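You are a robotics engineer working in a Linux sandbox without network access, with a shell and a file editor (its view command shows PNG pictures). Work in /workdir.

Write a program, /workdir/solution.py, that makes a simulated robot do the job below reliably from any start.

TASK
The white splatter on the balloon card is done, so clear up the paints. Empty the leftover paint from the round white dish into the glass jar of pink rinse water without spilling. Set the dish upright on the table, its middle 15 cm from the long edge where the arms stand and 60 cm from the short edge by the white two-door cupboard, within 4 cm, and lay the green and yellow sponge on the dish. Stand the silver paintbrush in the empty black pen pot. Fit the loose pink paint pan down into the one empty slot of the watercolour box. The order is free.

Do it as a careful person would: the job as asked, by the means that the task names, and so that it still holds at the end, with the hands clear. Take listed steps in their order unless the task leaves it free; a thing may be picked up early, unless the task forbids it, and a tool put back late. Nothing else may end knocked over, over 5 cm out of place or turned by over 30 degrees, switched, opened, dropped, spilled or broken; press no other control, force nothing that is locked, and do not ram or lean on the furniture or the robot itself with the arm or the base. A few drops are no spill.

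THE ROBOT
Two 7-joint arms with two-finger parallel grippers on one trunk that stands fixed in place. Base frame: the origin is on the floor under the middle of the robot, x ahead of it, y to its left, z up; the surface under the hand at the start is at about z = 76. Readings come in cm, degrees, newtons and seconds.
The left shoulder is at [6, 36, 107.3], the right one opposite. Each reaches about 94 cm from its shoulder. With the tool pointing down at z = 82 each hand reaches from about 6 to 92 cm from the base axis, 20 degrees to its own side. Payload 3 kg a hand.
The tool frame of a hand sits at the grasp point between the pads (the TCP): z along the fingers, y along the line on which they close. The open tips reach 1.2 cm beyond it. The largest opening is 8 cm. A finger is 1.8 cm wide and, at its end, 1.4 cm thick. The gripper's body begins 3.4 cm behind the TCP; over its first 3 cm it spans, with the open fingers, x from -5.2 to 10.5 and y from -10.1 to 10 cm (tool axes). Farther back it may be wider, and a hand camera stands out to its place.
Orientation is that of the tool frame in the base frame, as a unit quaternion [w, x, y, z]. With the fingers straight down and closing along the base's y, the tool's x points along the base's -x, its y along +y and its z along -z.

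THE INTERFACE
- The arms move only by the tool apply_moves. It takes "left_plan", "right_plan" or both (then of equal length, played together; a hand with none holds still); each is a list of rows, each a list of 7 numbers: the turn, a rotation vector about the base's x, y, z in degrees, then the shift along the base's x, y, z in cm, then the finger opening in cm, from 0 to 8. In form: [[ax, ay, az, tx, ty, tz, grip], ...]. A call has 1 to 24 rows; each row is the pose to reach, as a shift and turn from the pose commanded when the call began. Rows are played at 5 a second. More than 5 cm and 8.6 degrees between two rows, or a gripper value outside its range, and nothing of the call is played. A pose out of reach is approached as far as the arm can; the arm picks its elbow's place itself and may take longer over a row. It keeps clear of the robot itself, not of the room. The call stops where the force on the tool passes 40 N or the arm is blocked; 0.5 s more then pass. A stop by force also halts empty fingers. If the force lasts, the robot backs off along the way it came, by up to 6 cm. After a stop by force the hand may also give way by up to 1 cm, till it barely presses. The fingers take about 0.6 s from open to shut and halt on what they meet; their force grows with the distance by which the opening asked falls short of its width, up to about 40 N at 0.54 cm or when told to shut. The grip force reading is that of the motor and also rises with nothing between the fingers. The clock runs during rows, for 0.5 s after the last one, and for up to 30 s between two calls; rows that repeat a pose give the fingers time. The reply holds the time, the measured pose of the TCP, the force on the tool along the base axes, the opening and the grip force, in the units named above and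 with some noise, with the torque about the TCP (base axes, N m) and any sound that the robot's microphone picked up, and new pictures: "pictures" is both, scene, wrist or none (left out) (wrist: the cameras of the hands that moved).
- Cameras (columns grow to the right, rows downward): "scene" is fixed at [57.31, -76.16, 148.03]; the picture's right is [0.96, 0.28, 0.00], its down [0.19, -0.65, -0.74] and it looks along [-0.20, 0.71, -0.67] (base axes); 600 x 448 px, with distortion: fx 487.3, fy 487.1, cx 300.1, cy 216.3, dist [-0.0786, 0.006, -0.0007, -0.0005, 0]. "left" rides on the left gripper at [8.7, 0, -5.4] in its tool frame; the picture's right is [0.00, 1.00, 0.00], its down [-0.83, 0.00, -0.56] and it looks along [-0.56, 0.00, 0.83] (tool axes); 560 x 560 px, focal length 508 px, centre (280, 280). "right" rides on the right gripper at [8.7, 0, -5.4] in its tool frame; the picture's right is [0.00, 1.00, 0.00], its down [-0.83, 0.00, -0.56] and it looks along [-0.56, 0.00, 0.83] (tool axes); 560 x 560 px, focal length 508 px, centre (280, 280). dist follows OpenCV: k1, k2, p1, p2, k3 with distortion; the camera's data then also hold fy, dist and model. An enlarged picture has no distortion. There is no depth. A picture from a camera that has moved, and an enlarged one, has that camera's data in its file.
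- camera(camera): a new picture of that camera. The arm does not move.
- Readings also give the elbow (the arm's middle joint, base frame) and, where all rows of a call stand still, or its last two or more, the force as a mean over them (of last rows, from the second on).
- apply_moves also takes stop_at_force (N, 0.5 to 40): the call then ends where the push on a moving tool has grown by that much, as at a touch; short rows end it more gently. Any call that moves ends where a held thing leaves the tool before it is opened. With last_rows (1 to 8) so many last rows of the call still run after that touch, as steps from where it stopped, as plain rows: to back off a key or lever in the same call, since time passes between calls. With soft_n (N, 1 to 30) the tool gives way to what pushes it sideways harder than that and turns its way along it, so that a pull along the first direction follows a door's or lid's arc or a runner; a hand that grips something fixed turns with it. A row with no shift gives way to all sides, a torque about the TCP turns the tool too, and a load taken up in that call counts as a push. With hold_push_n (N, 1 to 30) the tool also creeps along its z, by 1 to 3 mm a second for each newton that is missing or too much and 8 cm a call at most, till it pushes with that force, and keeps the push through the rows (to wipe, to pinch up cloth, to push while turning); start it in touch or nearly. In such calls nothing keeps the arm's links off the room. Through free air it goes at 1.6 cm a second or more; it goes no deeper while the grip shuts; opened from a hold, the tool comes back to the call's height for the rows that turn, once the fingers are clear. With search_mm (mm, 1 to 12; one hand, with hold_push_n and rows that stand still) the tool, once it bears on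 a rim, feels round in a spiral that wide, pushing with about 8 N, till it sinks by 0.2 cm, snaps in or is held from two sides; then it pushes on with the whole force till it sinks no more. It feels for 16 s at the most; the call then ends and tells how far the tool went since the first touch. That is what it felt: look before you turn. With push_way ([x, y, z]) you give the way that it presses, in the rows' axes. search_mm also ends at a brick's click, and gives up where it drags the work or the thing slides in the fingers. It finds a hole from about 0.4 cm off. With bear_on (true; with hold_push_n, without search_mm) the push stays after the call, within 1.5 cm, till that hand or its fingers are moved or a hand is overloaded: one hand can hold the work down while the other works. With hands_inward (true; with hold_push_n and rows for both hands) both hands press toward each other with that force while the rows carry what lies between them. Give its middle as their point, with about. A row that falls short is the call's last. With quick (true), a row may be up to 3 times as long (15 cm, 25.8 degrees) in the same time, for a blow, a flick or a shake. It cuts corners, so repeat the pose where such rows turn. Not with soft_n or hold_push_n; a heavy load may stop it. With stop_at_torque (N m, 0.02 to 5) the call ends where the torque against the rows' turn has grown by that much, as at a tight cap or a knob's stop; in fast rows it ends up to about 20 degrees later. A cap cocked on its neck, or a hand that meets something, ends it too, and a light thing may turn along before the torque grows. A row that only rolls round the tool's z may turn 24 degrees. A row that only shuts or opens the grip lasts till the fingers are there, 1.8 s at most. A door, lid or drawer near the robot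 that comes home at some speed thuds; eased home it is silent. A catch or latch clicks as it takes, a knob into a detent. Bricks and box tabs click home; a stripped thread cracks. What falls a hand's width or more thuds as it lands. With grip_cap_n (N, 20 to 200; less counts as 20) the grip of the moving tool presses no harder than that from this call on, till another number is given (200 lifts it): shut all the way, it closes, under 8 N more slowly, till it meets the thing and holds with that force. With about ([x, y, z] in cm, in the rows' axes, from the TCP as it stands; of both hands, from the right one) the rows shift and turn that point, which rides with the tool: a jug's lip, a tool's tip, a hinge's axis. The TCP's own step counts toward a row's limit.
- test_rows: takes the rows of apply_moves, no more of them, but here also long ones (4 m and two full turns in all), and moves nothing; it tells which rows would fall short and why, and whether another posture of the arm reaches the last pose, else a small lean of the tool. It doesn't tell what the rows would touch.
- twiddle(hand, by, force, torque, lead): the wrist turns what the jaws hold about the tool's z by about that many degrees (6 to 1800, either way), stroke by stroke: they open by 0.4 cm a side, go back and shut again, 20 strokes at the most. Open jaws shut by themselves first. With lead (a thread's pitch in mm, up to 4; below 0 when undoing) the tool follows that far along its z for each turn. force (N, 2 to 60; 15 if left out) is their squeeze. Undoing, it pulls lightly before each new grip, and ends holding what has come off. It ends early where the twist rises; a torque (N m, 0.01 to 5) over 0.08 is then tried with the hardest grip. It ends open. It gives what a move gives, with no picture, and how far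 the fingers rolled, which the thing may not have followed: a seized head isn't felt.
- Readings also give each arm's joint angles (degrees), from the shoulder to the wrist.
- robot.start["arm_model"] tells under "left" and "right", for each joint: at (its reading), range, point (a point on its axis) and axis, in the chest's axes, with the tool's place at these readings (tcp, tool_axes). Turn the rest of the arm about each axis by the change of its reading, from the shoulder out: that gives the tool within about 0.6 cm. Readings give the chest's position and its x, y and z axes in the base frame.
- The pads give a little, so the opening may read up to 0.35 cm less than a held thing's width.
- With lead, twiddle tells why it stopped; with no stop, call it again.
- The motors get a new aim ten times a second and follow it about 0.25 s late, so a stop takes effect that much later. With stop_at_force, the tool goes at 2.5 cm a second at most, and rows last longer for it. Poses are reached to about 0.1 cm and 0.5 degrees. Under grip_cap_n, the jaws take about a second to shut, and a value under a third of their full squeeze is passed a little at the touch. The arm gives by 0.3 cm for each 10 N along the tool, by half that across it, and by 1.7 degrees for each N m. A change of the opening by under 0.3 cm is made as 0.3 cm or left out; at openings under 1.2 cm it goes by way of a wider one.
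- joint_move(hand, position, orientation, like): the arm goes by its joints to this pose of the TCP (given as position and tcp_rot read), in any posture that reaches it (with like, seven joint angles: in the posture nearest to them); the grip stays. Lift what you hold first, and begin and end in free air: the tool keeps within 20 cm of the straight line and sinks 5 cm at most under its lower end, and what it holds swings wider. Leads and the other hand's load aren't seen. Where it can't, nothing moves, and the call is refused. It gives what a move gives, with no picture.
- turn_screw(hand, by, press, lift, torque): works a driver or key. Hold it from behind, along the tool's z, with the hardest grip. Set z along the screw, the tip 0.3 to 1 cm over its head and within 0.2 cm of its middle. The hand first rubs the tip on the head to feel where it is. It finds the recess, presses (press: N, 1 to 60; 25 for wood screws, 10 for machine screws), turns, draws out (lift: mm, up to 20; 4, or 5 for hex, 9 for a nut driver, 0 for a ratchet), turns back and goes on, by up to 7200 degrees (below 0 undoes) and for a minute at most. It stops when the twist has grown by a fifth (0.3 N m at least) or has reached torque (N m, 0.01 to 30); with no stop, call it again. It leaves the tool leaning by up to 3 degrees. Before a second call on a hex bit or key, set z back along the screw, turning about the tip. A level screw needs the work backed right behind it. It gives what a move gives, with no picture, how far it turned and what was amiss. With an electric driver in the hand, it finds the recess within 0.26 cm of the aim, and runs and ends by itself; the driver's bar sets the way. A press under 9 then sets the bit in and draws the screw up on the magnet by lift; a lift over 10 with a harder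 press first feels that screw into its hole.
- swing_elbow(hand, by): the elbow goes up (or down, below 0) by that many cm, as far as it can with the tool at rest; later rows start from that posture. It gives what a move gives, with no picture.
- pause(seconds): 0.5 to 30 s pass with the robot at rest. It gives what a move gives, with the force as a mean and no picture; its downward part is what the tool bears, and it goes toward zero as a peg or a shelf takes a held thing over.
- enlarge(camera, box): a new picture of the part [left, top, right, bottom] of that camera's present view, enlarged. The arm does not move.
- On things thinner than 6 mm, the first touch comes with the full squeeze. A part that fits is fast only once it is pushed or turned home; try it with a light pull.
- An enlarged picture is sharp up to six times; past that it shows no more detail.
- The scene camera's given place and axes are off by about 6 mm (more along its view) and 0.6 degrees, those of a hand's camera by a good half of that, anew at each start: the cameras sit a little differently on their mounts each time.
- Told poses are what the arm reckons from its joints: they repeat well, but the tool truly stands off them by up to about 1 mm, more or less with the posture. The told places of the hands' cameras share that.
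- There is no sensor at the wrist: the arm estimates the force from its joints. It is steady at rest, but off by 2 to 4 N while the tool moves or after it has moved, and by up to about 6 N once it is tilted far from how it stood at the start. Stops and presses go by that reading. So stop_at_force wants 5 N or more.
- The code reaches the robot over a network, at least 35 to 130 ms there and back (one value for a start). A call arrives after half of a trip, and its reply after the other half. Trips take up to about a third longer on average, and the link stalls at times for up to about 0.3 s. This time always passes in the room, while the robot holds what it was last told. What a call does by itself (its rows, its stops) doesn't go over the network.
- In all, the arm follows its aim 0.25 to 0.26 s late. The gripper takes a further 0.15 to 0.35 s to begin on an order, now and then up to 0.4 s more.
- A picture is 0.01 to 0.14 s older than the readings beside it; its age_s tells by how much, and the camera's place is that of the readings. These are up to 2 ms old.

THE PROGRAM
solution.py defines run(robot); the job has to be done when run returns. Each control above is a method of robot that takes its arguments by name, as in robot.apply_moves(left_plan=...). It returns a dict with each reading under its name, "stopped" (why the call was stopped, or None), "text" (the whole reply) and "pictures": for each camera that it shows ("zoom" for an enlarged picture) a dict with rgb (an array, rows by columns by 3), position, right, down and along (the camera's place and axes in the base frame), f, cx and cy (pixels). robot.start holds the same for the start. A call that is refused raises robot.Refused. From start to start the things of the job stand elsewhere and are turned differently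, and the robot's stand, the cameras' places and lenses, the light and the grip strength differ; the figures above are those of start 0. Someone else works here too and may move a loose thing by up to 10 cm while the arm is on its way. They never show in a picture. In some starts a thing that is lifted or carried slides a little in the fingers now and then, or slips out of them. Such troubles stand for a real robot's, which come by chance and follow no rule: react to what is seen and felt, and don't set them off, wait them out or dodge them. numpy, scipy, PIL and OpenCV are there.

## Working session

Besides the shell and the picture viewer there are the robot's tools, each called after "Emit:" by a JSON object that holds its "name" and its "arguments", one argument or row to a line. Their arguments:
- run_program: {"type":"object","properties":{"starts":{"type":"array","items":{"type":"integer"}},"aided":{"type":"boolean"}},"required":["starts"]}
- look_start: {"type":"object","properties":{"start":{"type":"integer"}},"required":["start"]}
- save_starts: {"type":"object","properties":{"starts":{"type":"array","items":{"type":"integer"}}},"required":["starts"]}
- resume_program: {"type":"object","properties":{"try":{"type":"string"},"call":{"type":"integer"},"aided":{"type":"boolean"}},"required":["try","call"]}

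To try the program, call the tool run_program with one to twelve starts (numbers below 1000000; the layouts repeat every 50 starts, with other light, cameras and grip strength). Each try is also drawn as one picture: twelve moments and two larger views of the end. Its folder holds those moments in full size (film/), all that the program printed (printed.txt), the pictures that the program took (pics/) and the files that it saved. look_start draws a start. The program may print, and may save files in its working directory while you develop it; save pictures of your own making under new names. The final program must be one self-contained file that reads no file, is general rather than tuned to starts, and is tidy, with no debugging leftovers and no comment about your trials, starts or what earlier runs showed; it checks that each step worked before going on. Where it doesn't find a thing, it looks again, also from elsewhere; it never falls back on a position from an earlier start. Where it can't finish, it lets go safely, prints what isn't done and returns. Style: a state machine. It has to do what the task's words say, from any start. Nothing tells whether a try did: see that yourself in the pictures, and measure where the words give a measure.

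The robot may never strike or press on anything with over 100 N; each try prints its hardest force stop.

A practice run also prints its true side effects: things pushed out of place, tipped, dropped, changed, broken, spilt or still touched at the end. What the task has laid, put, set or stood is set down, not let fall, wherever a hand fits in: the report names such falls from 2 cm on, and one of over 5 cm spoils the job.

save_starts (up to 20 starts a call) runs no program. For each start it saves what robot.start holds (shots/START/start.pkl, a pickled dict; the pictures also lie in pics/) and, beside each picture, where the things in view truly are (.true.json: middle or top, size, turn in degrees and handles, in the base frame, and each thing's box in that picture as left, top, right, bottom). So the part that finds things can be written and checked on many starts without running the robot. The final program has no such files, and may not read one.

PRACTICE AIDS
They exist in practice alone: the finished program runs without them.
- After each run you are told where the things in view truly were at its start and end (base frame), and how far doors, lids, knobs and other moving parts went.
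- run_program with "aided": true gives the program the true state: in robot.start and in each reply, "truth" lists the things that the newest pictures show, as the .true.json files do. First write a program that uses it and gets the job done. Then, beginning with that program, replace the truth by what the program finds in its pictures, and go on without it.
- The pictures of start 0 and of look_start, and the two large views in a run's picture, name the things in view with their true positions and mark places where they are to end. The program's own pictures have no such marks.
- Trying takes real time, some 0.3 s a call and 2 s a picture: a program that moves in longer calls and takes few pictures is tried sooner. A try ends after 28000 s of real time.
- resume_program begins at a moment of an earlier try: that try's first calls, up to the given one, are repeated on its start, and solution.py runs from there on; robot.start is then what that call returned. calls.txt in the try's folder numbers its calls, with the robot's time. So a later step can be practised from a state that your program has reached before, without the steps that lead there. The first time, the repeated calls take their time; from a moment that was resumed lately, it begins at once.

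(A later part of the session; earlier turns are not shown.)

```bash
cd /workdir; cat src/p1_head.py src/p2_vision.py
```

```text
"""Clear up the paints: fit the pink pan, empty and set the dish, lay the sponge, stand the brush.

Lengths are in cm and angles in degrees unless noted; poses are 4x4 matrices in the base frame.
The file has four parts: shapes, vision, motion, and the state machine that does the job.
"""
from collections import Counter, namedtuple
from itertools import islice, product
from operator import attrgetter

import cv2
import numpy as np
from scipy.spatial.transform import Rotation

# ======================================================================== shapes

TABLE_Z = 76.0
DISH_GOAL = (15.0, -60.0)       # from the table's corner between the arms' edge and the cupboard's
DISH_RADIUS, DISH_HEIGHT, DISH_WALL_SLOPE = 4.25, 2.7, 26.0
JAR_RADIUS, JAR_NECK_RADIUS, JAR_HEIGHT = 4.3, 3.85, 10.0
POT_RADIUS, POT_HEIGHT, POT_FLOOR = 4.0, 9.8, 0.4
SPONGE_SIZE = (9.5, 6.5, 3.2)
PAN_SIZE = (3.3, 5.5, 1.1)
BRUSH_LENGTH, BRUSH_BALANCE = 21.7, 11.0
BOX_HEIGHT = 1.95
PAN_PITCH = (4.22, 5.51)
BOX_MIDDLE, BOX_HALF = (-6.7, 11.0), (8.6, 14.0)    # in the frame of the empty slot
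SYMMETRY = {"pan": 180.0, "sponge": 180.0, "dish": 1e-6, "jar": 1e-6, "pot": 1e-6}    # periods of the yaw

# Furniture and supplies that the arms keep clear of, from the same corner of the table:
# (x from, x to, y from, y to, z from, z to), with z from the table top.
KEEP_OUT = (
    (56, 90, -75, -53, 47, 58),     # head of the tall lamp
    (66, 90, -55, -14, 23, 37),     # panel lamp
    (58, 66, -39, -31, 0, 9),       # jar of clean water
    (51, 90, -21, 0, 0, 22),        # brush pot and bottles
    (74, 90, -109, -73, 0, 17),     # chest of drawers
    (57, 65, -110, -79, 0, 2),      # ink pads
    (30, 48, -31, -2, 0, 1.5),      # lid of the watercolour box
    (34, 72, -170, -116, 0, 9),     # stamps and heat tool
    (30, 90, 2, 60, 0, 28),         # cupboard
    (84, 99, -170, 60, 0, 99),      # wall
)
# Until that corner has been seen, the arms stay near the robot and high; these x and y are in the base frame.
UNEXPLORED = ((74, 200, -200, 200, 0, 99), (48, 200, -200, 200, 0, 28))

X, Y, Z = np.eye(3)
# An upright body: a rectangle of half sides `half` round `pose`, grown by `radius`.
Prism = namedtuple("Prism", "pose half radius bottom top")


def shift(x=0.0, y=0.0, z=0.0):
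    pose = np.eye(4)
    pose[:3, 3] = x, y, z
    return pose


def turn(axis, degrees):
    pose = np.eye(4)
    pose[:3, :3] = cv2.Rodrigues(np.radians(degrees) * np.asarray(axis, float))[0]
    return pose


def frame(x, y, z, yaw=0.0):
    return shift(x, y, z) @ turn(Z, yaw)


def inverse(pose):
    return np.linalg.inv(pose)


def place_of(pose):
    return pose[:3, 3]


def yaw_of(pose):
    return np.degrees(np.arctan2(pose[1, 0], pose[0, 0]))


def tilt_of(pose):
    return np.degrees(np.arccos(np.clip(pose[2, 2], -1, 1)))


def is_leaning(pose):
    return tilt_of(pose) > 12


def wrap(degrees, period=360.0):
    return (degrees + period / 2) % period - period / 2


def carry(pose, points):
    return np.asarray(points, float) @ pose[:3, :3].T + pose[:3, 3]


def raised(pose, by):
    return shift(z=by) @ pose


def at_height(pose, z):
    return raised(pose, z - pose[2, 3])


def upright(pose, z=TABLE_Z):
    return frame(pose[0, 3], pose[1, 3], z, yaw_of(pose))


def difference(a, b):
    """Distance and angle between two poses."""
    cosine = (np.trace(a[:3, :3].T @ b[:3, :3]) - 1) / 2
    return np.linalg.norm(place_of(a) - place_of(b)), np.degrees(np.arccos(np.clip(cosine, -1, 1)))


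def apart(a, b):
    """Level distance between two poses."""
    return np.linalg.norm(a[:2, 3] - b[:2, 3])


def between(a, b, share):
    pose = np.eye(4)
    step = Rotation.from_matrix(b[:3, :3] @ a[:3, :3].T).as_rotvec()
    pose[:3, :3] = cv2.Rodrigues(step * share)[0] @ a[:3, :3]
    pose[:3, 3] = place_of(a) + share * (place_of(b) - place_of(a))
    return pose


def distance_to_prisms(points, prisms):
    nearest = np.full(points.shape[:-1], np.inf)
    for prism in prisms:
        local = np.abs((points[..., :2] - prism.pose[:2, 3]) @ prism.pose[:2, :2]) - prism.half
        level = np.hypot(np.maximum(local[..., 0], 0), np.maximum(local[..., 1], 0)) - prism.radius
        upright = np.maximum(points[..., 2] - prism.top, prism.bottom - points[..., 2])
        outside = np.hypot(np.maximum(level, 0), np.maximum(upright, 0))
        nearest = np.minimum(nearest, outside + np.minimum(np.maximum(level, upright), 0))
    return nearest


class Setback(Exception):
    """A step did not work out; the state machine lets go, looks again and retries."""


class Refusal(Setback):
    """The robot refused a call, and nothing moved."""

# ======================================================================== vision

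# What a thing looks like, in its own frame. The outline has a row (point, tangent, offset to the right)
# for each spot on an edge; a patch is (such rows, picture layer, weight). A match needs `enough` score.
Model = namedtuple("Model", "outline patches enough")
Match = namedtuple("Match", "score pose")
score_of = attrgetter("score")

# Colour layers: middle hue, half width, least and most saturation.
TINTS = {"pink": (332, 20, 0.24, 1), "rinse": (355, 24, 0.08, 0.42), "red": (8, 26, 0.35, 1),
         "yellow": (48, 17, 0.35, 1), "green": (120, 32, 0.17, 1), "mint": (172, 20, 0.3, 1),
         "blue": (225, 24, 0.3, 1), "glass": (150, 40, 0.02, 0.25), "wood": (34, 22, 0.12, 0.6),
         "grey": (0, 999, -1, 0.15)}
# The pans of the box by their layers, row by row from the empty slot.
PALETTE = (("", "green", "yellow", "red", "red"), ("", "mint", "mint", "dark", ""),
           ("", "dark", "blue", "dark", "blue"), ("", "dark", "dark", "red", "yellow"))
# The brush's radius along its length, from the end of the handle.
BRUSH_PROFILE = ((0, 3.4, 6.4, 9.4, 12, 15.4, 16.4, 19.6, 20.3, BRUSH_LENGTH),
                 (0.17, 0.3, 0.42, 0.5, 0.53, 0.47, 0.44, 0.27, 0.31, 0.04))
# The dish's outer radius at heights from its foot.
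DISH_PROFILE = ((0, 0.3, 0.8, 1.4, 2, DISH_HEIGHT), (2.5, 2.97, 3.32, 3.77, 4.05, DISH_RADIUS))
PAINT_HALF = (1.52, 2.59)


def circle(radius, z, count=40):
    angle = np.linspace(0, 2 * np.pi, count, endpoint=False)
    cosine, sine, zero = np.cos(angle), np.sin(angle), np.zeros(count)
    return np.column_stack([radius * cosine, radius * sine, zero + z, -sine, cosine, zero, zero])


def line(start, end, count):
    way = np.subtract(end, start)
    shares = (np.arange(count)[:, None] + 0.5) / count
    return np.column_stack([start + shares * way, np.tile(way / np.linalg.norm(way), (count, 1)), np.zeros(count)])


def rectangle(half, z, grow=0.0, count=10, middle=(0, 0)):
    corners = [(middle[0] + i * (half[0] + grow), middle[1] + k * (half[1] + grow), z)
               for i, k in ((1, 1), (-1, 1), (-1, -1), (1, -1), (1, 1))]
    return np.vstack([line(start, end, count) for start, end in zip(corners, corners[1:])])


def flanks(start, end, count, share=1.0):
    """Both sides of a stretch of the brush, at a share of its radius."""
    rows = np.vstack([line((start, 0, 0), (end, 0, 0), count), line((end, 0, 0), (start, 0, 0), count)])
    rows[:, 6] = share * np.interp(rows[:, 0], *BRUSH_PROFILE)
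    return rows


def slab_model(half, z, layer, darkness, enough):
    """A flat top of one colour."""
    inside = np.vstack([rectangle(half, z, -0.35, 6), rectangle(np.multiply(half, 0.4), z, 0, 2)])
    outline = rectangle(half, z)
    return Model(outline, [(inside, layer, 0.5), (rectangle(half, z, 0.45, 6), layer, -0.7),
                           (inside, "dark", darkness), (outline, "rise", -0.3)], enough)


def rims_model(middles, z, layer, enough):
    """Pans by the step from their paint to their white rim; the first has this colour."""
    rims = np.vstack([rectangle(PAINT_HALF, z, 0, 16, middle) for middle in middles])
    paint = rectangle(PAINT_HALF, z, -0.6, 4, middles[0])
    return Model(rims[::4], [(rims, "rise", -2.0), (paint, layer, 1.0)], enough)


def box_model():
    """The grid of pans and their colours, in the frame of the empty slot."""
    cells = {(-row * PAN_PITCH[0], column * PAN_PITCH[1]): layer
             for row, layers in enumerate(PALETTE) for column, layer in enumerate(layers)}
    patches = [(np.vstack([rectangle(PAINT_HALF, 0, -0.7, 1, middle) for middle in cells if cells[middle] == layer]),
                layer, 0.06 * count) for layer, count in Counter(cells.values()).items() if layer]
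    return Model(np.vstack([rectangle(PAINT_HALF, 0, 0.1, 2, middle) for middle in cells]), patches, 1.1)


def corner_model():
    """The corner of the grey table top, with the wooden floor beyond it."""
    def edges(inward, count):
        point = (inward, -inward, 0)
        return [line(point, (12, -inward, 0), count), line((inward, -12, 0), point, count)]

    inside = np.vstack([*edges(1.5, 6), line((3, -3, 0), (12, -12, 0), 6)])
    return Model(np.vstack(edges(0, 20)),
                 [(inside, "grey", 0.4), (inside, "wood", -0.4), (edges(-1.5, 10)[0], "wood", 0.4),
                  (line((-1.2, -3.5, 0), (-1.2, 0, 0), 8), "wood", 0.5)], 1.35)


def fingers_model(gap):
    """The fingers' camera side, with the seam between the dark pad and the bright metal."""
    def both(start, end, count):
        start, end = np.add([start, end], (0, gap / 2, 0))
        return np.vstack([line(start, end, count), line(end * (1, -1, 1), start * (1, -1, 1), count)])

    seam = np.vstack([both((0.9, 0.93, -0.65), (0.9, 0.93, 0.8), 12), both((0, 0.83, -0.67), (0.9, 0.83, -0.67), 4)])
    outline = [both((0.9, 0.1, 0.88), (0.9, 1.35, 0.88), 12), both((0.9, 0.15, -0.67), (0.9, 0.9, -0.67), 6),
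               both((0.9, 1.42, -0.65), (0.9, 1.42, 0.8), 6)]
    return Model(np.vstack([seam, *outline]), [(seam, "rise", -0.6)], 0.85)


def held_dish_model(picture, pose):
    """The dish's rim, and the silhouette of its belly as it shows at this pose."""
    rim = circle(DISH_RADIUS, DISH_HEIGHT, 120)
    wall = np.vstack([circle(np.interp(z, *DISH_PROFILE), z, 120) for z in np.linspace(0, DISH_HEIGHT, 28)])
    hull = wall[cv2.convexHull(picture.pixels(carry(pose, wall[:, :3])).astype(np.float32), returnPoints=False)[:, 0]]
    return Model(np.vstack([rim, circle(DISH_RADIUS - 0.25, DISH_HEIGHT, 60)]),
                 [(rim, "rise", 0.3), (hull[hull[:, 2] < DISH_HEIGHT], "edges", 0.7)], 0.45)


MODELS = {
    "corner": corner_model(),
    "box": box_model(),
    "jar": Model(np.vstack([circle(JAR_NECK_RADIUS, JAR_HEIGHT, 50), circle(JAR_RADIUS - 0.1, 0.4, 20)]),
                 [(np.vstack([circle(3.3, 1, 14), circle(3.3, 3.5, 14), circle(1.5, 2, 6)]), "rinse", 1.0),
                  (circle(5.6, 2, 20), "rinse", -0.5), (circle(3.68, 9.7, 30), "glass", 0.4)], 1.05),
    "pot": Model(np.vstack([circle(POT_RADIUS - 0.1, POT_HEIGHT - 0.1, 50), circle(POT_RADIUS - 0.1, 0.3, 25)]),
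                 [(circle(POT_RADIUS - 0.15, POT_HEIGHT - 0.1, 24), "light", -0.25),
                  (circle(2.6, 0.4, 12), "light", -0.2), (circle(5.2, POT_HEIGHT, 16), "light", 0.3),
                  (circle(3, 4, 16), "grey", 0.2)], 0.75),
    "dish": Model(circle(DISH_RADIUS, DISH_HEIGHT, 60),
                  [(circle(DISH_RADIUS, DISH_HEIGHT, 60), "rise", 0.6), (circle(3.3, DISH_HEIGHT, 16), "light", 0.1),
                   (circle(1.6, DISH_HEIGHT, 8), "light", 0.1), (circle(5.2, DISH_HEIGHT, 16), "light", -0.2),
                   (circle(2.8, DISH_HEIGHT, 16), "grey", 0.2)], 1.35),
    "sponge": slab_model(np.divide(SPONGE_SIZE[:2], 2), SPONGE_SIZE[2], "green", 0.1, 0.92),
    "pan": slab_model(PAINT_HALF, PAN_SIZE[2], "pink", -0.5, 1.08),
    "brush": Model(flanks(0, BRUSH_LENGTH, 42),
                   [(flanks(0, 15, 30), "rise", 0.6), (flanks(0, 2.5, 6), "rise", 0.2),
                    (flanks(-2.8, -0.3, 6), "rise", -0.2), (flanks(0, 15, 14, 0.4), "grey", 0.2),
                    (flanks(-1, 4, 6, 5), "grey", 0.3), (flanks(0, 12, 14, 3), "dark", -0.5)], 1.2),
}
HELD_PAN = rims_model([(0, 0)], PAN_SIZE[2], "pink", 2.2)
STANDING_BRUSH = Model(flanks(0, 19, 40), [(flanks(0, 15, 30), "rise", 0.6)], 0.8)
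BESIDE_SLOT = rims_model([(-row * PAN_PITCH[0], column * PAN_PITCH[1])
                          for row, column in ((0, 1), (0, 2), (1, 1), (1, 2), (2, 0), (2, 1))], 0, "green", 2.8)
# Points whose hull holds a thing, or a finger beside the middle of its pad.
BODIES = {"pan": list(product((-1.7, 1.7), (-2.8, 2.8), (0, PAN_SIZE[2]))),
          "sponge": list(product((-4.9, 4.9), (-3.4, 3.4), (0, SPONGE_SIZE[2]))),
          "brush": [*product((0, 17), (-0.6, 0.6), (-0.6, 0.6)), *product((BRUSH_LENGTH,), (-0.3, 0.3), (0,))],
          "dish": np.vstack([circle(4.5, DISH_HEIGHT), circle(3.3, 0)])[:, :3],
          "jar": np.vstack([circle(4.6, JAR_HEIGHT), circle(4.6, 0)])[:, :3],
          "pot": np.vstack([circle(4.3, POT_HEIGHT), circle(4.3, 0)])[:, :3]}
FINGER = np.array([(x, y, z) for x in (-1.1, 1.1)
                   for y, z in ((0.45, 1.4), (1.5, 1.4), (0.45, -1.6), (1.9, -1.6), (1.3, -3.4), (3.6, -3.4))])
# How each thing is searched for: its colour, the point that has this colour, and the yaws to try.
SEARCHES = {"corner": (None, (0, 0, 0), (0,)),
            "box": ("mint", (-PAN_PITCH[0], PAN_PITCH[1], 0), range(0, 360, 6)),
            "pan": ("pink", (0, 0, PAN_SIZE[2]), range(0, 180, 12)),
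            "sponge": ("green", (0, 0, SPONGE_SIZE[2]), range(0, 180, 10)),
            "dish": (None, (0, 0, DISH_HEIGHT), (0,)), "jar": (None, (0, 0, 4), (0,)), "pot": (None, (0, 0, 5), (0,))}


class Picture:
    """A picture in neutral colours, with its camera, and with the parts that are covered."""

    def __init__(self, shot, gains, mount):
        self.rgb = np.minimum(shot["rgb"] * gains / gains.min() / 255, 1).astype(np.float32)
        self.camera = shift(*shot["position"])
        self.camera[:3, :3] = np.column_stack([shot["right"], shot["down"], shot["along"]])
        self.camera = self.camera @ mount
        self.focal, self.centre = shot["f"], np.array([shot["cx"], shot["cy"]])
        self.free = np.ones(self.rgb.shape[:2], np.float32)
        self.layers = {}

    def pixels(self, points):
        local = carry(inverse(self.camera), points)
        return local[:, :2] / np.maximum(local[:, 2:], 1) * self.focal + self.centre

    def silhouette(self, points):
        return cv2.fillConvexPoly(np.zeros_like(self.free), cv2.convexHull(self.pixels(points).astype(np.int32)), 1)

    def cover(self, points):
        self.free *= 1 - self.silhouette(points)

    def cover_fingers(self, arm):
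        for side in (-1, 1):
            self.cover(carry(arm.pose, (FINGER + (0, arm.gap / 2, 0)) * (1, side, 1)))

    def cast(self, pixels, z):
        """Where the rays through these pixels meet the level z."""
        rays = np.column_stack([(pixels - self.centre) / self.focal, np.ones(len(pixels))]) @ self.camera[:3, :3].T
        return place_of(self.camera) + rays * (z - self.camera[2, 3]) / np.minimum(rays[:, 2:], -0.05)

    def project(self, poses, rows):
< truncated lines 324-371 >
...counts against it."""
        total = 0
        for rows, name, weight in [(model.outline, "edges", 1.0), *model.patches]:
            pixels, ways = self.project(poses, rows)
            values = cv2.remap(self.layer(name, blur), pixels, None, cv2.INTER_LINEAR)
            seen = cv2.remap(self.free, pixels, None, cv2.INTER_LINEAR)
            if name == "edges":
                ways = np.dstack([ways[..., 0] ** 2 - ways[..., 1] ** 2, 2 * ways[..., 0] * ways[..., 1]])
            if values.ndim == 3:
                values = (values * ways).sum(2)
            total += weight * (values * seen).sum(1) / np.maximum(seen.sum(1), least_seen * len(rows))
        return total

    def blur_for(self, length, pose):
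        """The blur, a power of two in pixels, that spans about this length at a pose."""
        pixels = length * self.focal / np.linalg.norm(place_of(pose) - place_of(self.camera))
        return int(2 ** np.clip(np.round(np.log2(pixels)), 0, 4))

    def refine(self, model, pose, spreads, pivot, least_seen, rounds=15):
        """The best match near a pose; spreads are the likely shifts and turns in the pivot's axes."""
        random = np.random.default_rng(0)
        mean, spread = np.zeros(6), np.eye(6)
        first_blur = self.blur_for(0.5 * max(spreads[:3]), pivot)

        def stepped(steps):
            moves = np.tile(np.eye(4), (len(steps), 1, 1))
            moves[:, :3, :3] = Rotation.from_rotvec(steps[:, 3:] * spreads[3:], degrees=True).as_matrix()
            moves[:, :3, 3] = steps[:, :3] * spreads[:3]
            return pivot @ moves @ inverse(pivot) @ pose

        for done in range(rounds):
            blur = max(1, first_blur >> (4 * done // rounds))
            steps = mean + random.normal(size=(250, 6)) @ np.linalg.cholesky(spread).T
            scores = self.scores(model, stepped(steps), blur, least_seen)
            best = steps[np.argsort(0.005 * ((steps * np.sign(spreads)) ** 2).sum(1) - scores)[:20]]
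            spread = 0.25 * spread + 0.75 * (best - mean).T @ (best - mean) / len(best) + 1e-6 * np.eye(6)
            mean = best.mean(0)
        found = stepped(mean[None])
        return Match(float(self.scores(model, found, self.blur_for(0.07, pivot), least_seen)[0]), found[0])

    def best_of(self, model, poses, count, least_seen):
        """The best few of many rough poses, none close to another."""
        chosen = []
        if len(poses):
            blur = self.blur_for(0.35, shift(*self.cast(self.centre[None], TABLE_Z)[0]))
            scores = np.concatenate([self.scores(model, poses[first:first + 2000], blur, least_seen)
                                     for first in range(0, len(poses), 2000)])
            for pose in poses[np.argsort(-scores)[:300]]:
                gaps = [difference(pose, other) for other in chosen]
                if len(chosen) < count and all(far > 1.5 or angle > 25 for far, angle in gaps):
                    chosen.append(pose)
        return chosen

    def spots(self, z, step, layer=None):
        """A grid of points on the level z, on what has this colour."""
        pixels = max(3, int(step * self.focal / (self.camera[2, 3] - z)))
        wanted = self.free if layer is None else self.free * self.layer(layer, 4)
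        rows, columns = np.nonzero(wanted[::pixels, ::pixels] > 0.5)
        points = self.cast(np.column_stack([columns, rows]) * pixels, z)
        return points[np.linalg.norm(points - place_of(self.camera), axis=1) < 90]


def brush_guesses(picture, box):
    """Poses of a brush along the long straight edges of the picture, except those of the box's own grid."""
    grey = (np.sqrt(picture.rgb.min(2)).clip(0, 1) * 255).astype(np.uint8)
    segments = cv2.createLineSegmentDetector().detect(grey)[0]
    poses = []
    for segment, z in product([] if segments is None else segments.reshape(-1, 2, 2), (0.5, 1.2, 2.4)):
        a, b = picture.cast(segment, TABLE_Z + z)
        yaw = np.degrees(np.arctan2(*(b - a)[1::-1]))
        on_box = distance_to_box(shift(*(a + b) / 2)[None], box)[0] < 1
        if 2.5 < np.linalg.norm(b - a) < BRUSH_LENGTH and (abs(wrap(yaw - yaw_of(box), 90)) > 8 if on_box else z < 2):
            poses += [frame(*start, heading + swerve) @ shift(-back, side)
                      for start, heading in ((a, yaw), (b, yaw + 180)) for back in (0, 2, 4.5, 8, 12)
                      for side, swerve in ((0.25, 2), (-0.25, -2), (0.45, 0), (-0.45, 0))]
    return resting(poses, box, 1.2)


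def resting(brushes, box, margin):
    """Brushes with the same ends and headings, lying on the table, on the box, or from the one to the other."""
    flat = np.array([upright(pose, TABLE_Z + 0.2) for pose in brushes]).reshape(-1, 4, 4)
    stations = np.arange(0, BRUSH_LENGTH - 2, 0.25)
    borne = np.array([distance_to_box(flat @ shift(along), box) < margin for along in stations]).T
    poses = []
    for pose, stretch in zip(flat, map(stations.__getitem__, borne)):
        height, slope = 0.0, 0.026
        if len(stretch) and stretch[0] + 1.5 * margin > BRUSH_BALANCE:
            slope = (BOX_HEIGHT + 0.3) / (stretch[0] + 1.5 * margin)
        elif len(stretch) and stretch[-1] - 1.5 * margin < BRUSH_BALANCE:
            slope = -(BOX_HEIGHT + 0.2) / (BRUSH_LENGTH - stretch[-1] + 1.5 * margin)
            height = -slope * BRUSH_LENGTH
        elif len(stretch):
            height = BOX_HEIGHT
        poses.append(raised(pose, height) @ turn(Y, -np.degrees(slope)))
    return np.array(poses).reshape(-1, 4, 4)


def rough_guesses(picture, name, places):
    """Poses to begin a search from, clear of other things; but the pan may lie on the box, the sponge on the dish."""
    box = places.get("box")
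    if name == "brush":
        return brush_guesses(picture, box)
    layer, anchor, yaws = SEARCHES[name]
    turned = np.array([turn(Z, yaw) @ shift(*np.negative(anchor)) for yaw in yaws])
    vessels = [Prism(place, (0, 0), 6, -np.inf, np.inf) for other, place in places.items()
               if other in ("jar", "pot") and other != name]
    stacks = []
    for level in {"box": (BOX_HEIGHT,), "pan": (0, BOX_HEIGHT), "sponge": (0, DISH_HEIGHT)}.get(name, (0,)):
        points = picture.spots(TABLE_Z + level + anchor[2], 0.9 if layer else 0.6, layer)
        poses = np.tile(turned, (len(points), 1, 1))
        poses[:, :3, 3] += np.repeat(points, len(yaws), axis=0)
        if name == "pan":
            poses = poses[(distance_to_box(poses, box) <= 0) == (level > 0)]
        elif name != "box":
            poses = poses[(distance_to_box(poses, box) > 2) & (distance_to_prisms(poses[:, :3, 3], vessels) > 0)]
        if name == "sponge" and level and "dish" in places:
            poses = poses[np.linalg.norm(poses[:, :2, 3] - places["dish"][:2, 3], axis=1) < 5]
        stacks.append(poses)
    return np.concatenate(stacks)


def distance_to_box(poses, box):
    outline = [] if box is None else [Prism(box @ shift(*BOX_MIDDLE), BOX_HALF, 0.3, -np.inf, np.inf)]
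    return distance_to_prisms(poses[:, :3, 3], outline)


def search(picture, name, least_seen, places, near=None):
    """The best match of a thing that lies on the table, anywhere or near its last place."""
    model, guesses = MODELS[name], rough_guesses(picture, name, places)
    if near is not None:
        guesses = guesses[np.linalg.norm(guesses[:, :2, 3] - near[:2, 3], axis=1) < 12]
    guesses = picture.best_of(model, guesses, 6 if name == "brush" else 4, least_seen)
    turning = {"corner": 1.5, "box": 2.5, "pan": 5, "sponge": 5, "brush": 1.5}.get(name, 0)
    spreads = (0.6, 0.35, 0, 0, 0, turning) if name == "brush" else (0.45, 0.45, 0.15, 0, 0, turning)

    def refined(guess):
        score, pose = picture.refine(model, guess, spreads, upright(guess, guess[2, 3]), least_seen)
        return Match(score, at_height(pose, guess[2, 3]))

    if near is not None:
        guesses.append(near)
    best = max(map(refined, guesses), key=score_of, default=Match(0.0, None))
    if name == "brush" and best.score:
        return refined(resting([best.pose], places.get("box"), 0.25)[0])
    if name in ("pan", "sponge") and best.score:      # after a fall it may lean against something
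        top = best.pose @ shift(*SEARCHES[name][1])
        free = picture.refine(model, best.pose, (0.5, 0.5, 0.8, 10, 10, 4), top, least_seen)
        if is_leaning(best.pose) or is_leaning(free.pose) and free.score > 1.12 * best.score:
            return free
    return best


class Eyes:
    """Finds and checks things with the hands' cameras, and keeps their places up to date."""

    def __init__(self, link, places):
        self.link, self.places, self.gains, self.mounts = link, places, {}, {}

    def picture(self, arm):
        shot = self.link.call("camera", camera=arm.name)["pictures"][arm.name]
        if arm.name not in self.gains:
            colours = shot["rgb"][::4, ::4].reshape(-1, 3) + 1.0
            greys = colours[(colours.min(1) > 0.72 * colours.max(1)) & (np.abs(colours.mean(1) - 140) < 95)]
            self.gains[arm.name] = 1 / np.median(greys / greys.mean(1, keepdims=True), axis=0)
        arm.dazzled |= bool((shot["rgb"].min(2) > 245).mean() > 0.3)
        picture = Picture(shot, self.gains[arm.name], self.mounts.get(arm.name, shift()))
        picture.cover_fingers(arm)
        return picture

    def calibrate(self, arm):
        """Measure how the camera sits on its mount, from where it sees the half-open fingers."""
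        picture, model = self.picture(arm), fingers_model(arm.gap)
        picture.free[:] = 1
        pivot = shift(*place_of(arm.pose) - place_of(picture.camera)) @ picture.camera
        guesses = [pivot @ shift(z=depth) @ inverse(pivot) @ arm.pose for depth in (-0.7, 0, 0.7)]
        score, seen = max((picture.refine(model, guess, (0.3, 0.3, 0.4, 0, 0, 0), pivot, 0.9) for guess in guesses),
                          key=score_of)
        if score > model.enough:
            self.mounts[arm.name] = shift(*-place_of(inverse(pivot) @ seen))

    def scan(self, pictures, name):
        """Look for a thing anywhere in these pictures; with no place to go by, the match has to be clearer."""
        best = (1.33 if name == "brush" else 1.2) * MODELS[name].enough
        for picture in pictures:
            score, pose = search(picture, name, 0.9, self.places)
            picture.layers.clear()
            if score > best:
                best, self.places[name] = score, pose

    def find(self, picture, name):
        """Look for a thing round its last place; tells whether it is there."""
        before = self.places[name]
        score, pose = search(picture, name, 0.6, self.places, before)
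        if score < MODELS[name].enough:
            return False
        turned = yaw_of(pose) - yaw_of(before)
        self.places[name] = pose @ turn(Z, wrap(turned, SYMMETRY.get(name, 360)) - turned)
        return True

    def find_slot(self, picture):
        """Measure the slot closely from the pans beside it; tells whether they are where expected."""
        before = self.places["box"]
        score, pose = picture.refine(BESIDE_SLOT, before, (0.4, 0.4, 0.15, 0, 0, 1), before, 0.15)
        if score > BESIDE_SLOT.enough:
            self.places["box"] = pose
        return score > BESIDE_SLOT.enough

    def slot_has_stayed(self, picture):
        """Whether the little that shows beside the held pan is still where the slot was measured."""
        slot = self.places["box"]
        score, pose = picture.refine(BESIDE_SLOT, slot, (0.08, 0.08, 0, 0, 0, 0), slot, 0.04)
        return score > 0.65 * BESIDE_SLOT.enough and apart(pose, slot) < 0.3

    def find_held(self, arm, name, expected):
        """The pose of the thing in the fingers, turned only if that fits clearly better; else the expected one."""
        picture = self.picture(arm)
        model, least_seen, sideways, rocking = ((HELD_PAN, 0.7, 0.3, 0) if name == "pan"
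                                                else (held_dish_model(picture, expected), 0.3, 0.04, 1))
        slid, turned = (picture.refine(model, expected, (0.35, sideways, 0.35, *turns), arm.pose, least_seen)
                        for turns in ((0, 0, 0), (rocking, 4, rocking)))
        score, pose = turned if turned.score > 1.07 * slid.score else slid
        return pose if score > model.enough else expected

    def sponge_is_held(self, arm, expected):
        picture = self.picture(arm)
        body = picture.silhouette(carry(expected, BODIES["sponge"])) > 0
        return (picture.layer("green", 0) + picture.layer("yellow", 0))[body].mean() > 0.55

    def pan_is_in_slot(self, picture):
        """Whether pink paint lies in the slot, in line with the pans beside it."""
        if not (self.find_slot(picture) or self.find(picture, "box") and self.find_slot(picture)):
            return False
        slot = self.places["box"]
        seat = raised(slot, -PAN_SIZE[2])
        score, pan = picture.refine(MODELS["pan"], seat, (0.2, 0.2, 0.4, 3, 3, 2), slot, 0.6)
        return score > MODELS["pan"].enough and difference(pan, seat)[0] < 1.0

    def dish_is_empty(self, picture):
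        """Seen from above, a pool of paint is of one colour, but the bare floor of the dish is stained."""
        floor = picture.silhouette(carry(self.places["dish"], circle(2.3, 0.7)[:, :3])) > 0
        colours = cv2.GaussianBlur(picture.rgb, (0, 0), 1.5)[floor]
        warmth = 1 - colours[:, 1:].min(1) / np.maximum(colours[:, 0], 0.01)
        return np.percentile(warmth, 98) - np.median(warmth) > 0.06

    def sponge_is_laid(self, picture):
        """Whether the sponge lies level at the height of the dish's rim, over the dish."""
        if not self.find(picture, "sponge"):
            return False
        sponge = self.places["sponge"]
        lifted = sponge[2, 3] > TABLE_Z + DISH_HEIGHT / 2
        return lifted and not is_leaning(sponge) and apart(sponge, self.places["dish"]) < 2.5

    def brush_is_stood(self, picture):
        """Whether the brush leans from the floor of the pot against its rim."""
        poses = np.array([upright(self.places["pot"]) @ frame(0, 0, POT_FLOOR + 0.2, yaw) @ shift(-back, side)
                          @ turn(Y, np.degrees(np.arctan2(back + 3.2, POT_HEIGHT - POT_FLOOR)) - 90)
                          for yaw in range(0, 360, 4) for back in (1, 2.2, 3.4) for side in (-1, -0.5, 0, 0.5, 1)])
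        return any(picture.refine(STANDING_BRUSH, pose, (0.4, 0.4, 0, 2, 2, 0), upright(pose), 0.6).score
                   > STANDING_BRUSH.enough for pose in picture.best_of(STANDING_BRUSH, poses, 4, 0.6))

    def has_stayed(self, name, before, now):
        """Whether a fair share of a thing's edges is in the same place in two pictures from one spot."""
        body = before.silhouette(carry(self.places[name], BODIES[name])) * before.free * now.free > 0
        edges, later = before.layer("edges", 1)[body], now.layer("edges", 1)[body]
        return (edges * later).sum() >= 0.5 * (edges * edges).sum()
```

```bash
cd /workdir; cat src/p3_motion.py
```

```text
# ======================================================================== motion

Route = namedtuple("Route", "cost poses note")
Plan = namedtuple("Plan", "cost arm joints route")

CAMERA_PITCH = 34.2
CAMERA = shift(8.7, 0, -5.4) @ turn(Y, -CAMERA_PITCH) @ turn(Z, 90)     # in the tool frame
# The hand and wrist as spheres (x, y, z, radius) in the tool frame.
HAND_SPHERES = np.array(
    [(x, y, -4.4, 1.0) for x in (-1, 1) for y in np.linspace(-9.3, 9.3, 7)]
    + [(0, y, -8, 2.4) for y in (-8, -4, 4, 8)]
    + [(-5.2, -1.4, -3.4, 0), (-5.2, 1.4, -3.4, 0), (-4.2, 0, -6.3, 1.4)]
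    + [(9.2, 0, -5.4, 2.2), (6, 0, -7.3, 1.2), (0, -7, -12, 3.2), (0, 7, -12, 3.2)]
    + [(0, 0, -12.5, 4.8), (0, 0, -18, 5.2), (0, 0, -24, 5.2)])
# Joint angles of an idle arm: out to its side, with the hand's camera looking back over the table.
PARKED = {"left": (-100, 25, 2, 117, 36, 131, 22), "right": (-110, 26, 21, 123, 29, 133, 24)}


def leaning(lean, roll=0.0):
    """The tool pointing down, with its camera on the -x side; the fingers lean towards +x."""
    return turn(X, roll) @ turn(Y, 180 - lean)


def backed(pose, by):
    return pose @ shift(z=-by)


def swing(start, end, yaw_turn):
    """Three poses that lead from start to end while turning by yaw_turn about the vertical."""
    unturned = turn(Z, -yaw_turn) @ end
    unturned[:3, 3] = place_of(end)
    poses = []
    for share in (1 / 3, 2 / 3, 1):
        pose = between(start, unturned, share)
        pose[:3, :3] = turn(Z, yaw_turn * share)[:3, :3] @ pose[:3, :3]
        poses.append(pose)
    return poses


def distance_to_link(points, start, end):
    along = (end - start)[:, None]
    offset = points - start[:, None]
    share = np.clip((offset * along).sum(-1) / (along * along).sum(-1), 0, 1)
    return np.linalg.norm(offset - share[..., None] * along, axis=-1)


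def hand_clearance(tools, prisms, opening):
    """Least room that the hand leaves, for each of a stack of tool poses; the fingertips just have to fit."""
    def carried(points):
        return np.asarray(points) @ tools[:, :3, :3].transpose(0, 2, 1) + tools[:, None, :3, 3]

    middles = carried(HAND_SPHERES[:, :3])
    room = np.minimum(distance_to_prisms(middles, prisms), middles[..., 2] - TABLE_Z + 0.7) - HAND_SPHERES[:, 3]
    tips = carried([(x, side * (opening / 2 + 0.7), 0.5) for x in (-0.4, 0.4) for side in (-1, 1)])
    return np.where(distance_to_prisms(tips, prisms).min(1) > 0.8, room.min(1), -1)


class Kinematics:
    """One arm's joints (radians), worked on for many postures at once."""

    def __init__(self, model, chest):
        self.zero = np.radians(model["at"])
        self.low, self.high = np.radians(model["range"]).T
        self.points = np.array(model["point"]) + chest
        self.axes = np.array(model["axis"]) / np.linalg.norm(model["axis"], axis=1)[:, None]
        self.cross = np.array([np.cross(np.eye(3), axis) for axis in self.axes])
        self.tool = shift(*(np.array(model["tcp"]) + chest))
        self.tool[:3, :3] = Rotation.from_matrix(np.array(model["tool_axes"]).T).as_matrix()

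    def forward(self, joints):
        """Tool poses, and a point and the direction of each joint's axis."""
        rotation, offset = np.tile(np.eye(3), (len(joints), 1, 1)), np.zeros((len(joints), 3))
        points, axes = [], []
        for point, axis, cross, angle in zip(self.points, self.axes, self.cross, (joints - self.zero).T):
            points.append(rotation @ point + offset)
            axes.append(rotation @ axis)
            angle = angle[:, None, None]
            rotation = rotation @ (np.eye(3) + np.sin(angle) * cross + (1 - np.cos(angle)) * (cross @ cross))
            offset = points[-1] - rotation @ point
        moved = np.tile(np.eye(4), (len(joints), 1, 1))
        moved[:, :3, :3], moved[:, :3, 3] = rotation, offset
        return moved @ self.tool, np.stack(points, 1), np.stack(axes, 1)

    def solve(self, joints, goals, rounds):
        """Least-motion steps towards the goals; gives the postures and which of them got there."""
        lever = 30.0
        for _ in range(rounds):
            tools, points, axes = self.forward(joints)
            twist = Rotation.from_matrix(goals[:, :3, :3] @ tools[:, :3, :3].transpose(0, 2, 1)).as_rotvec()
            error = np.hstack([(goals[:, :3, 3] - tools[:, :3, 3]) / lever, twist])
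            size = np.linalg.norm(error, axis=1)
            error *= np.minimum(1, 0.5 / (size + 1e-9))[:, None]
            rates = np.concatenate([np.cross(axes, tools[:, None, :3, 3] - points) / lever, axes], 2)
            weights = np.linalg.solve(rates.transpose(0, 2, 1) @ rates + 1e-3 * np.eye(6), error[..., None])
            joints = np.clip(joints + (rates @ weights)[..., 0], self.low + 0.04, self.high - 0.04)
        return joints, size * lever < 0.3

    def margin(self, joints):
        """Degrees to the nearest joint limit, or to the stretched elbow."""
        to_limit = np.degrees(np.minimum(joints - self.low, self.high - joints)).min(1)
        return np.minimum(to_limit, np.degrees(joints[:, 3]) - 32)

    def links(self, joints):
        """The column, upper arm and forearm as (start, end, radius)."""
        points = self.forward(joints)[1]
        shoulder, elbow, wrist = points[:, 0], points[:, 3], points[:, 5]
        return [(shoulder - 30 * Z, shoulder, 7.5), (shoulder, elbow, 7.0), (elbow, wrist, 5.0)]

    def clearance(self, joints, prisms, opening, other_links):
        """Least room between this arm and the room, itself and the other arm."""
        tools, points, axes = self.forward(joints)
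        elbow, wrist = points[:, 3], points[:, 5]
        forearm = np.stack([wrist + 8 * axes[:, 5]] + [wrist + k * (elbow - wrist) for k in (0, .25, .5, .75, 1)], 1)
        hand = HAND_SPHERES[:, :3] @ tools[:, :3, :3].transpose(0, 2, 1) + tools[:, None, :3, 3]
        column, upper_arm, own_forearm = self.links(joints)
        rooms = [hand_clearance(tools, prisms, opening),
                 np.minimum(distance_to_prisms(forearm, prisms), forearm[..., 2] - TABLE_Z).min(1) - 7]
        for start, end, radius in [column, upper_arm, *other_links]:
            rooms.append((distance_to_link(hand, start, end) - HAND_SPHERES[:, 3]).min(1) - radius)
        for start, end, radius in [column, *other_links]:
            rooms.append(distance_to_link(forearm, start, end).min(1) - radius - 6.5)
        start, end, radius = own_forearm
        rooms.append((distance_to_link(hand[:, :-3], start, end) - HAND_SPHERES[:-3, 3]).min(1) - radius + 2)
        return np.min(rooms, 0)

    def seeds(self, goals, random):
        """Varied elbow-up postures that face the goals."""
        count = len(goals)
        reach = goals[:, :2, 3] - self.points[0, :2]
        heading = np.arctan2(reach[:, 1], reach[:, 0]) * self.axes[0, 2]
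        sideways = random.uniform(-0.9, 0.9, count)
        return np.stack([heading + sideways, random.uniform(-0.4, 0.8, count), -sideways,
                         random.uniform(1.3, 2.6, count), random.normal(0, 1.0, count),
                         random.uniform(0.3, 1.8, count), random.uniform(-3.3, 1.7, count)], 1)


class Link:
    """The robot, with its latest readings."""

    def __init__(self, robot):
        self.robot, self.reply = robot, robot.start

    def call(self, control, **arguments):
        try:
            reply = getattr(self.robot, control)(**arguments)
        except self.robot.Refused as refusal:
            raise Refusal(f"{control} was refused: {refusal}") from None
        if "left_position" in reply:
            self.reply = reply
        return reply


class Arm:
    def __init__(self, link, name):
        self.link, self.name = link, name
        self.kinematics = Kinematics(link.reply["arm_model"][name], np.array(link.reply["chest position"]))
        self.opening = 8.0
        self.dazzled = False        # its camera has given a picture that was much overexposed
        self.parked = np.radians(PARKED[name])

    def reading(self, what):
        return np.array(self.link.reply[f"{self.name}_{what}"], float)

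    @property
    def pose(self):
        pose = shift(*self.reading("position"))
        pose[:3, :3] = Rotation.from_quat(np.roll(self.reading("tcp_rot"), -1)).as_matrix()
        return pose

    @property
    def joints(self):
        return np.radians(self.reading("joint angles"))

    @property
    def gap(self):
        return float(self.reading("finger_gap"))

    def rows(self, poses):
        here, rows, twist = self.pose, [], np.zeros(3)
        for pose in poses:
            short = Rotation.from_matrix(pose[:3, :3] @ here[:3, :3].T).as_rotvec(degrees=True)
            long_way = short * (1 - 360 / max(np.linalg.norm(short), 1e-6))
            twist = short if np.linalg.norm(short - twist) <= np.linalg.norm(long_way - twist) else long_way
            rows.append([*twist.tolist(), *(place_of(pose) - place_of(here)).tolist(), self.opening])
        return rows

    def play(self, poses, **options):
        return self.link.call("apply_moves", **{f"{self.name}_plan": self.rows(poses)}, pictures="none", **options)

    def follow(self, poses, step=3.5, swivel=7.5, ease=False, **options):
        """Go through the poses in rows of at most step and swivel; gives why it was stopped, or None."""
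        path = [self.pose, *poses]
        lengths = [max(far / step, angle / swivel, 1e-3) for far, angle in map(difference, path, path[1:])]
        marks = np.concatenate([[0], np.cumsum(lengths)])
        calls = int(np.ceil(marks[-1] / (15 if ease else 23)))
        count = int(np.ceil(marks[-1] / calls * (1.5 if ease else 1)))
        shares = np.arange(1, count + 1) / count
        if ease:
            shares = shares * shares * (3 - 2 * shares)
        for call in range(calls):
            stations = np.interp((call + shares) / calls * marks[-1], marks, np.arange(len(path)))
            legs = np.minimum(stations.astype(int), len(poses) - 1)
            rows = [between(path[leg], path[leg + 1], station - leg) for leg, station in zip(legs, stations)]
            stopped = self.play(rows + rows[-1:], **options)["stopped"]
            if stopped:
                return stopped
            far, angle = difference(self.pose, rows[-1])
            if far > 1.0 or angle > 4:
                return "the pose is out of reach"
        return None

    def move(self, poses, **options):
        stopped = self.follow(poses, **options)
        if stopped:
            raise Setback(f"the {self.name} arm was stopped: {stopped}")

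    def can_follow(self, poses):
        path = [between(a, b, share) for a, b in zip([self.pose, *poses], poses) for share in (0.5, 1)]
        reply = self.link.call("test_rows", **{f"{self.name}_plan": self.rows(path)})
        return not any("fall short" in key for key in reply)

    def set_fingers(self, opening, **options):
        self.opening = float(opening)
        for _ in range(2):
            if not self.play([self.pose] * 4, **options)["stopped"]:
                break

    def go_to_joints(self, goal):
        """Follow a straight line in joint space, in legs short enough to keep to it; False if refused."""
        start = self.joints
        legs = int(np.abs((goal - start) * (1, 1, 1, 1, .7, .7, .4)).max() / np.radians(45)) + 1
        for joints in np.linspace(start, goal, legs + 1)[1:]:
            tool = self.kinematics.forward(joints[None])[0][0]
            orientation = np.roll(Rotation.from_matrix(tool[:3, :3]).as_quat(), 1)
            try:
                stopped = self.link.call("joint_move", hand=self.name, position=place_of(tool).tolist(),
                                         orientation=orientation.tolist(), like=np.degrees(joints).tolist())["stopped"]
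            except Refusal:
                return False
            if stopped:
                raise Setback(f"the {self.name} arm was stopped: {stopped}")
        return True


class Planner:
    """Picks, among candidate tool routes, those that an arm can follow with the most room."""

    def __init__(self, arms):
        self.arms = arms
        self.random = np.random.default_rng(0)

    def other(self, arm):
        return next(other for other in self.arms if other is not arm)

    def other_links(self, arm, joints):
        kinematics = self.other(arm).kinematics
        tool = kinematics.forward(joints[None])[0]
        hand = tool[:, :3, 3] - 7 * tool[:, :3, 2]
        links = [(start, end, radius + 3) for start, end, radius in kinematics.links(joints[None])]
        return links + [(hand, hand - 15 * tool[:, :3, 2], 11.0)]

    def choose(self, routes, prisms, opening, arm=None, from_here=False):
        """Plans, best first. With from_here the routes begin at the arm's present posture."""
        poses = np.array([route.poses for route in routes])
        room = hand_clearance(poses.reshape(-1, 4, 4), prisms, opening).reshape(len(poses), -1)
        room = room[:, int(from_here):].min(1)
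        costs = np.array([route.cost for route in routes])
        order = np.argsort(costs + self.crowding(room) + self.random.uniform(0, 3, len(room)))
        order = order[room[order] > 0.3]
        plans = []
        for first in range(0, min(len(order), 1200), 200):
            batch = order[first:first + 200]
            for candidate in [arm] if arm else self.arms:
                tried = batch if from_here else np.repeat(batch, max(3, 300 // len(batch)))
                for index, joints, cost in zip(*self.rehearse(candidate, poses[tried], prisms, opening, from_here)):
                    plans.append(Plan(cost + costs[tried[index]], candidate, joints, routes[tried[index]]))
            if plans and min(plan.cost for plan in plans) < 4 + first / 100:
                break
        best = {}
        for plan in sorted(plans, key=lambda plan: plan.cost):
            best.setdefault((plan.arm.name, id(plan.route)), plan)
        return list(best.values())

    @staticmethod
    def crowding(room):
        return 6 * np.maximum(0, 1 - room / 2.5) ** 2 + 1.5 * np.maximum(0, 1 - room / 6)

    def rehearse(self, arm, poses, prisms, opening, from_here):
        """Track each route as the arm would; gives the indices, first postures and costs of those that work."""
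        kinematics = arm.kinematics
        other_links = self.other_links(arm, self.other(arm).parked)
        if from_here:
            first, alive = np.tile(arm.joints, (len(poses), 1)), np.arange(len(poses))
            room, margin = np.full(len(poses), np.inf), np.full(len(poses), np.inf)
        else:
            second = poses[:, min(1, poses.shape[1] - 1)]
            first = kinematics.solve(kinematics.seeds(second, self.random), second, 30)[0]
            first, reached = kinematics.solve(first, poses[:, 0], 7)
            room, margin = kinematics.clearance(first, prisms, opening, other_links), kinematics.margin(first)
            alive = np.flatnonzero(reached & (margin > 4) & (room > 1))
        joints, motion = first.copy(), np.zeros(len(poses))
        for leg in range(poses.shape[1] - 1):
            if not len(alive):
                break
            start, end = poses[:, leg], poses[:, leg + 1]
            twist = Rotation.from_matrix(end[:, :3, :3] @ start[:, :3, :3].transpose(0, 2, 1)).as_rotvec()
            way = end[:, :3, 3] - start[:, :3, 3]
            steps = int(max(np.linalg.norm(way[alive], axis=1).max() / 6,
                            np.linalg.norm(twist[alive], axis=1).max() / 0.25)) + 1
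            for share in np.arange(1, steps + 1) / steps:
                goals = start[alive]
                goals[:, :3, :3] = Rotation.from_rotvec(twist[alive] * share).as_matrix() @ goals[:, :3, :3]
                goals[:, :3, 3] += way[alive] * share
                moved, reached = kinematics.solve(joints[alive], goals, 4)
                motion[alive] += np.abs(moved - joints[alive]).max(1)
                joints[alive] = moved
                margin[alive] = np.minimum(margin[alive], kinematics.margin(moved))
                room[alive] = np.minimum(room[alive], kinematics.clearance(moved, prisms, opening, other_links))
                alive = alive[reached & (margin[alive] > 2.5) & (room[alive] > 0.3)]
                if not len(alive):
                    break
        costs = (self.crowding(room) + 5 * np.maximum(0, 1 - margin / 22) ** 2 + 0.15 * motion
                 + 0.25 * np.abs(first - arm.joints).max(1) + 0.3 * np.abs(first[:, 2]) + 4 * arm.dazzled)
        return alive, first[alive], costs[alive]

    def ways(self, arm, goal, prisms):
        """Chains of postures that take an empty hand to the goal high over the table, short ones first."""
        kinematics, start = arm.kinematics, arm.joints
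        other_links = self.other_links(arm, self.other(arm).joints)

        def room(postures):
            over_things = hand_clearance(raised(kinematics.forward(postures)[0], -11), [], 8.0)
            return np.minimum(kinematics.clearance(postures, prisms, 8.0, other_links), over_things)

        shares = np.linspace(0, 1, 14)[:, None]
        at_start, at_goal = np.minimum(room(np.array([start, goal])) - 0.5, 3.0)
        needed = np.interp(np.linspace(0, 1, 3 * len(shares)), (0, .15, .3, .7, .85, 1),
                           (at_start, at_start, 2, 2, at_goal, at_goal))
        for spread in (0, 0.15, 0.25, 0.35, 0.5, 0.5, 0.7, 0.7):
            chains = np.tile(np.linspace(start, goal, 4), (40 if spread else 1, 1, 1))
            chains[:, 1:3] += spread * (self.random.normal(0, 0.8, (len(chains), 1, 7)) - (0, 0.6, 0, 0, 0, 0, 0)
                                        + self.random.normal(0, 0.5, (len(chains), 2, 7)))
            chains[:, 1:3] = np.clip(chains[:, 1:3], kinematics.low + 0.1, kinematics.high - 0.1)
            postures = chains[:, :3, None] + shares * np.diff(chains, axis=1)[:, :, None]
            free = (room(postures.reshape(-1, 7)).reshape(len(chains), -1) >= needed).all(1)
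            lengths = np.linalg.norm(np.diff(chains, axis=1), axis=2).sum(1)
            for index in sorted(np.flatnonzero(free), key=lengths.__getitem__)[:2]:
                yield chains[index, 1:] if spread else [goal]

    def travel(self, arm, goal, prisms):
        """Bring an empty hand to a posture; tells whether it got there."""
        for retry in range(3):
            if np.abs(goal - arm.joints).max() < 0.02:
                return True
            way = next(islice(self.ways(arm, goal, prisms), retry, None), None)
            if way is None:
                return False
            if all(arm.go_to_joints(posture) for posture in way):
                return True
        return False
```

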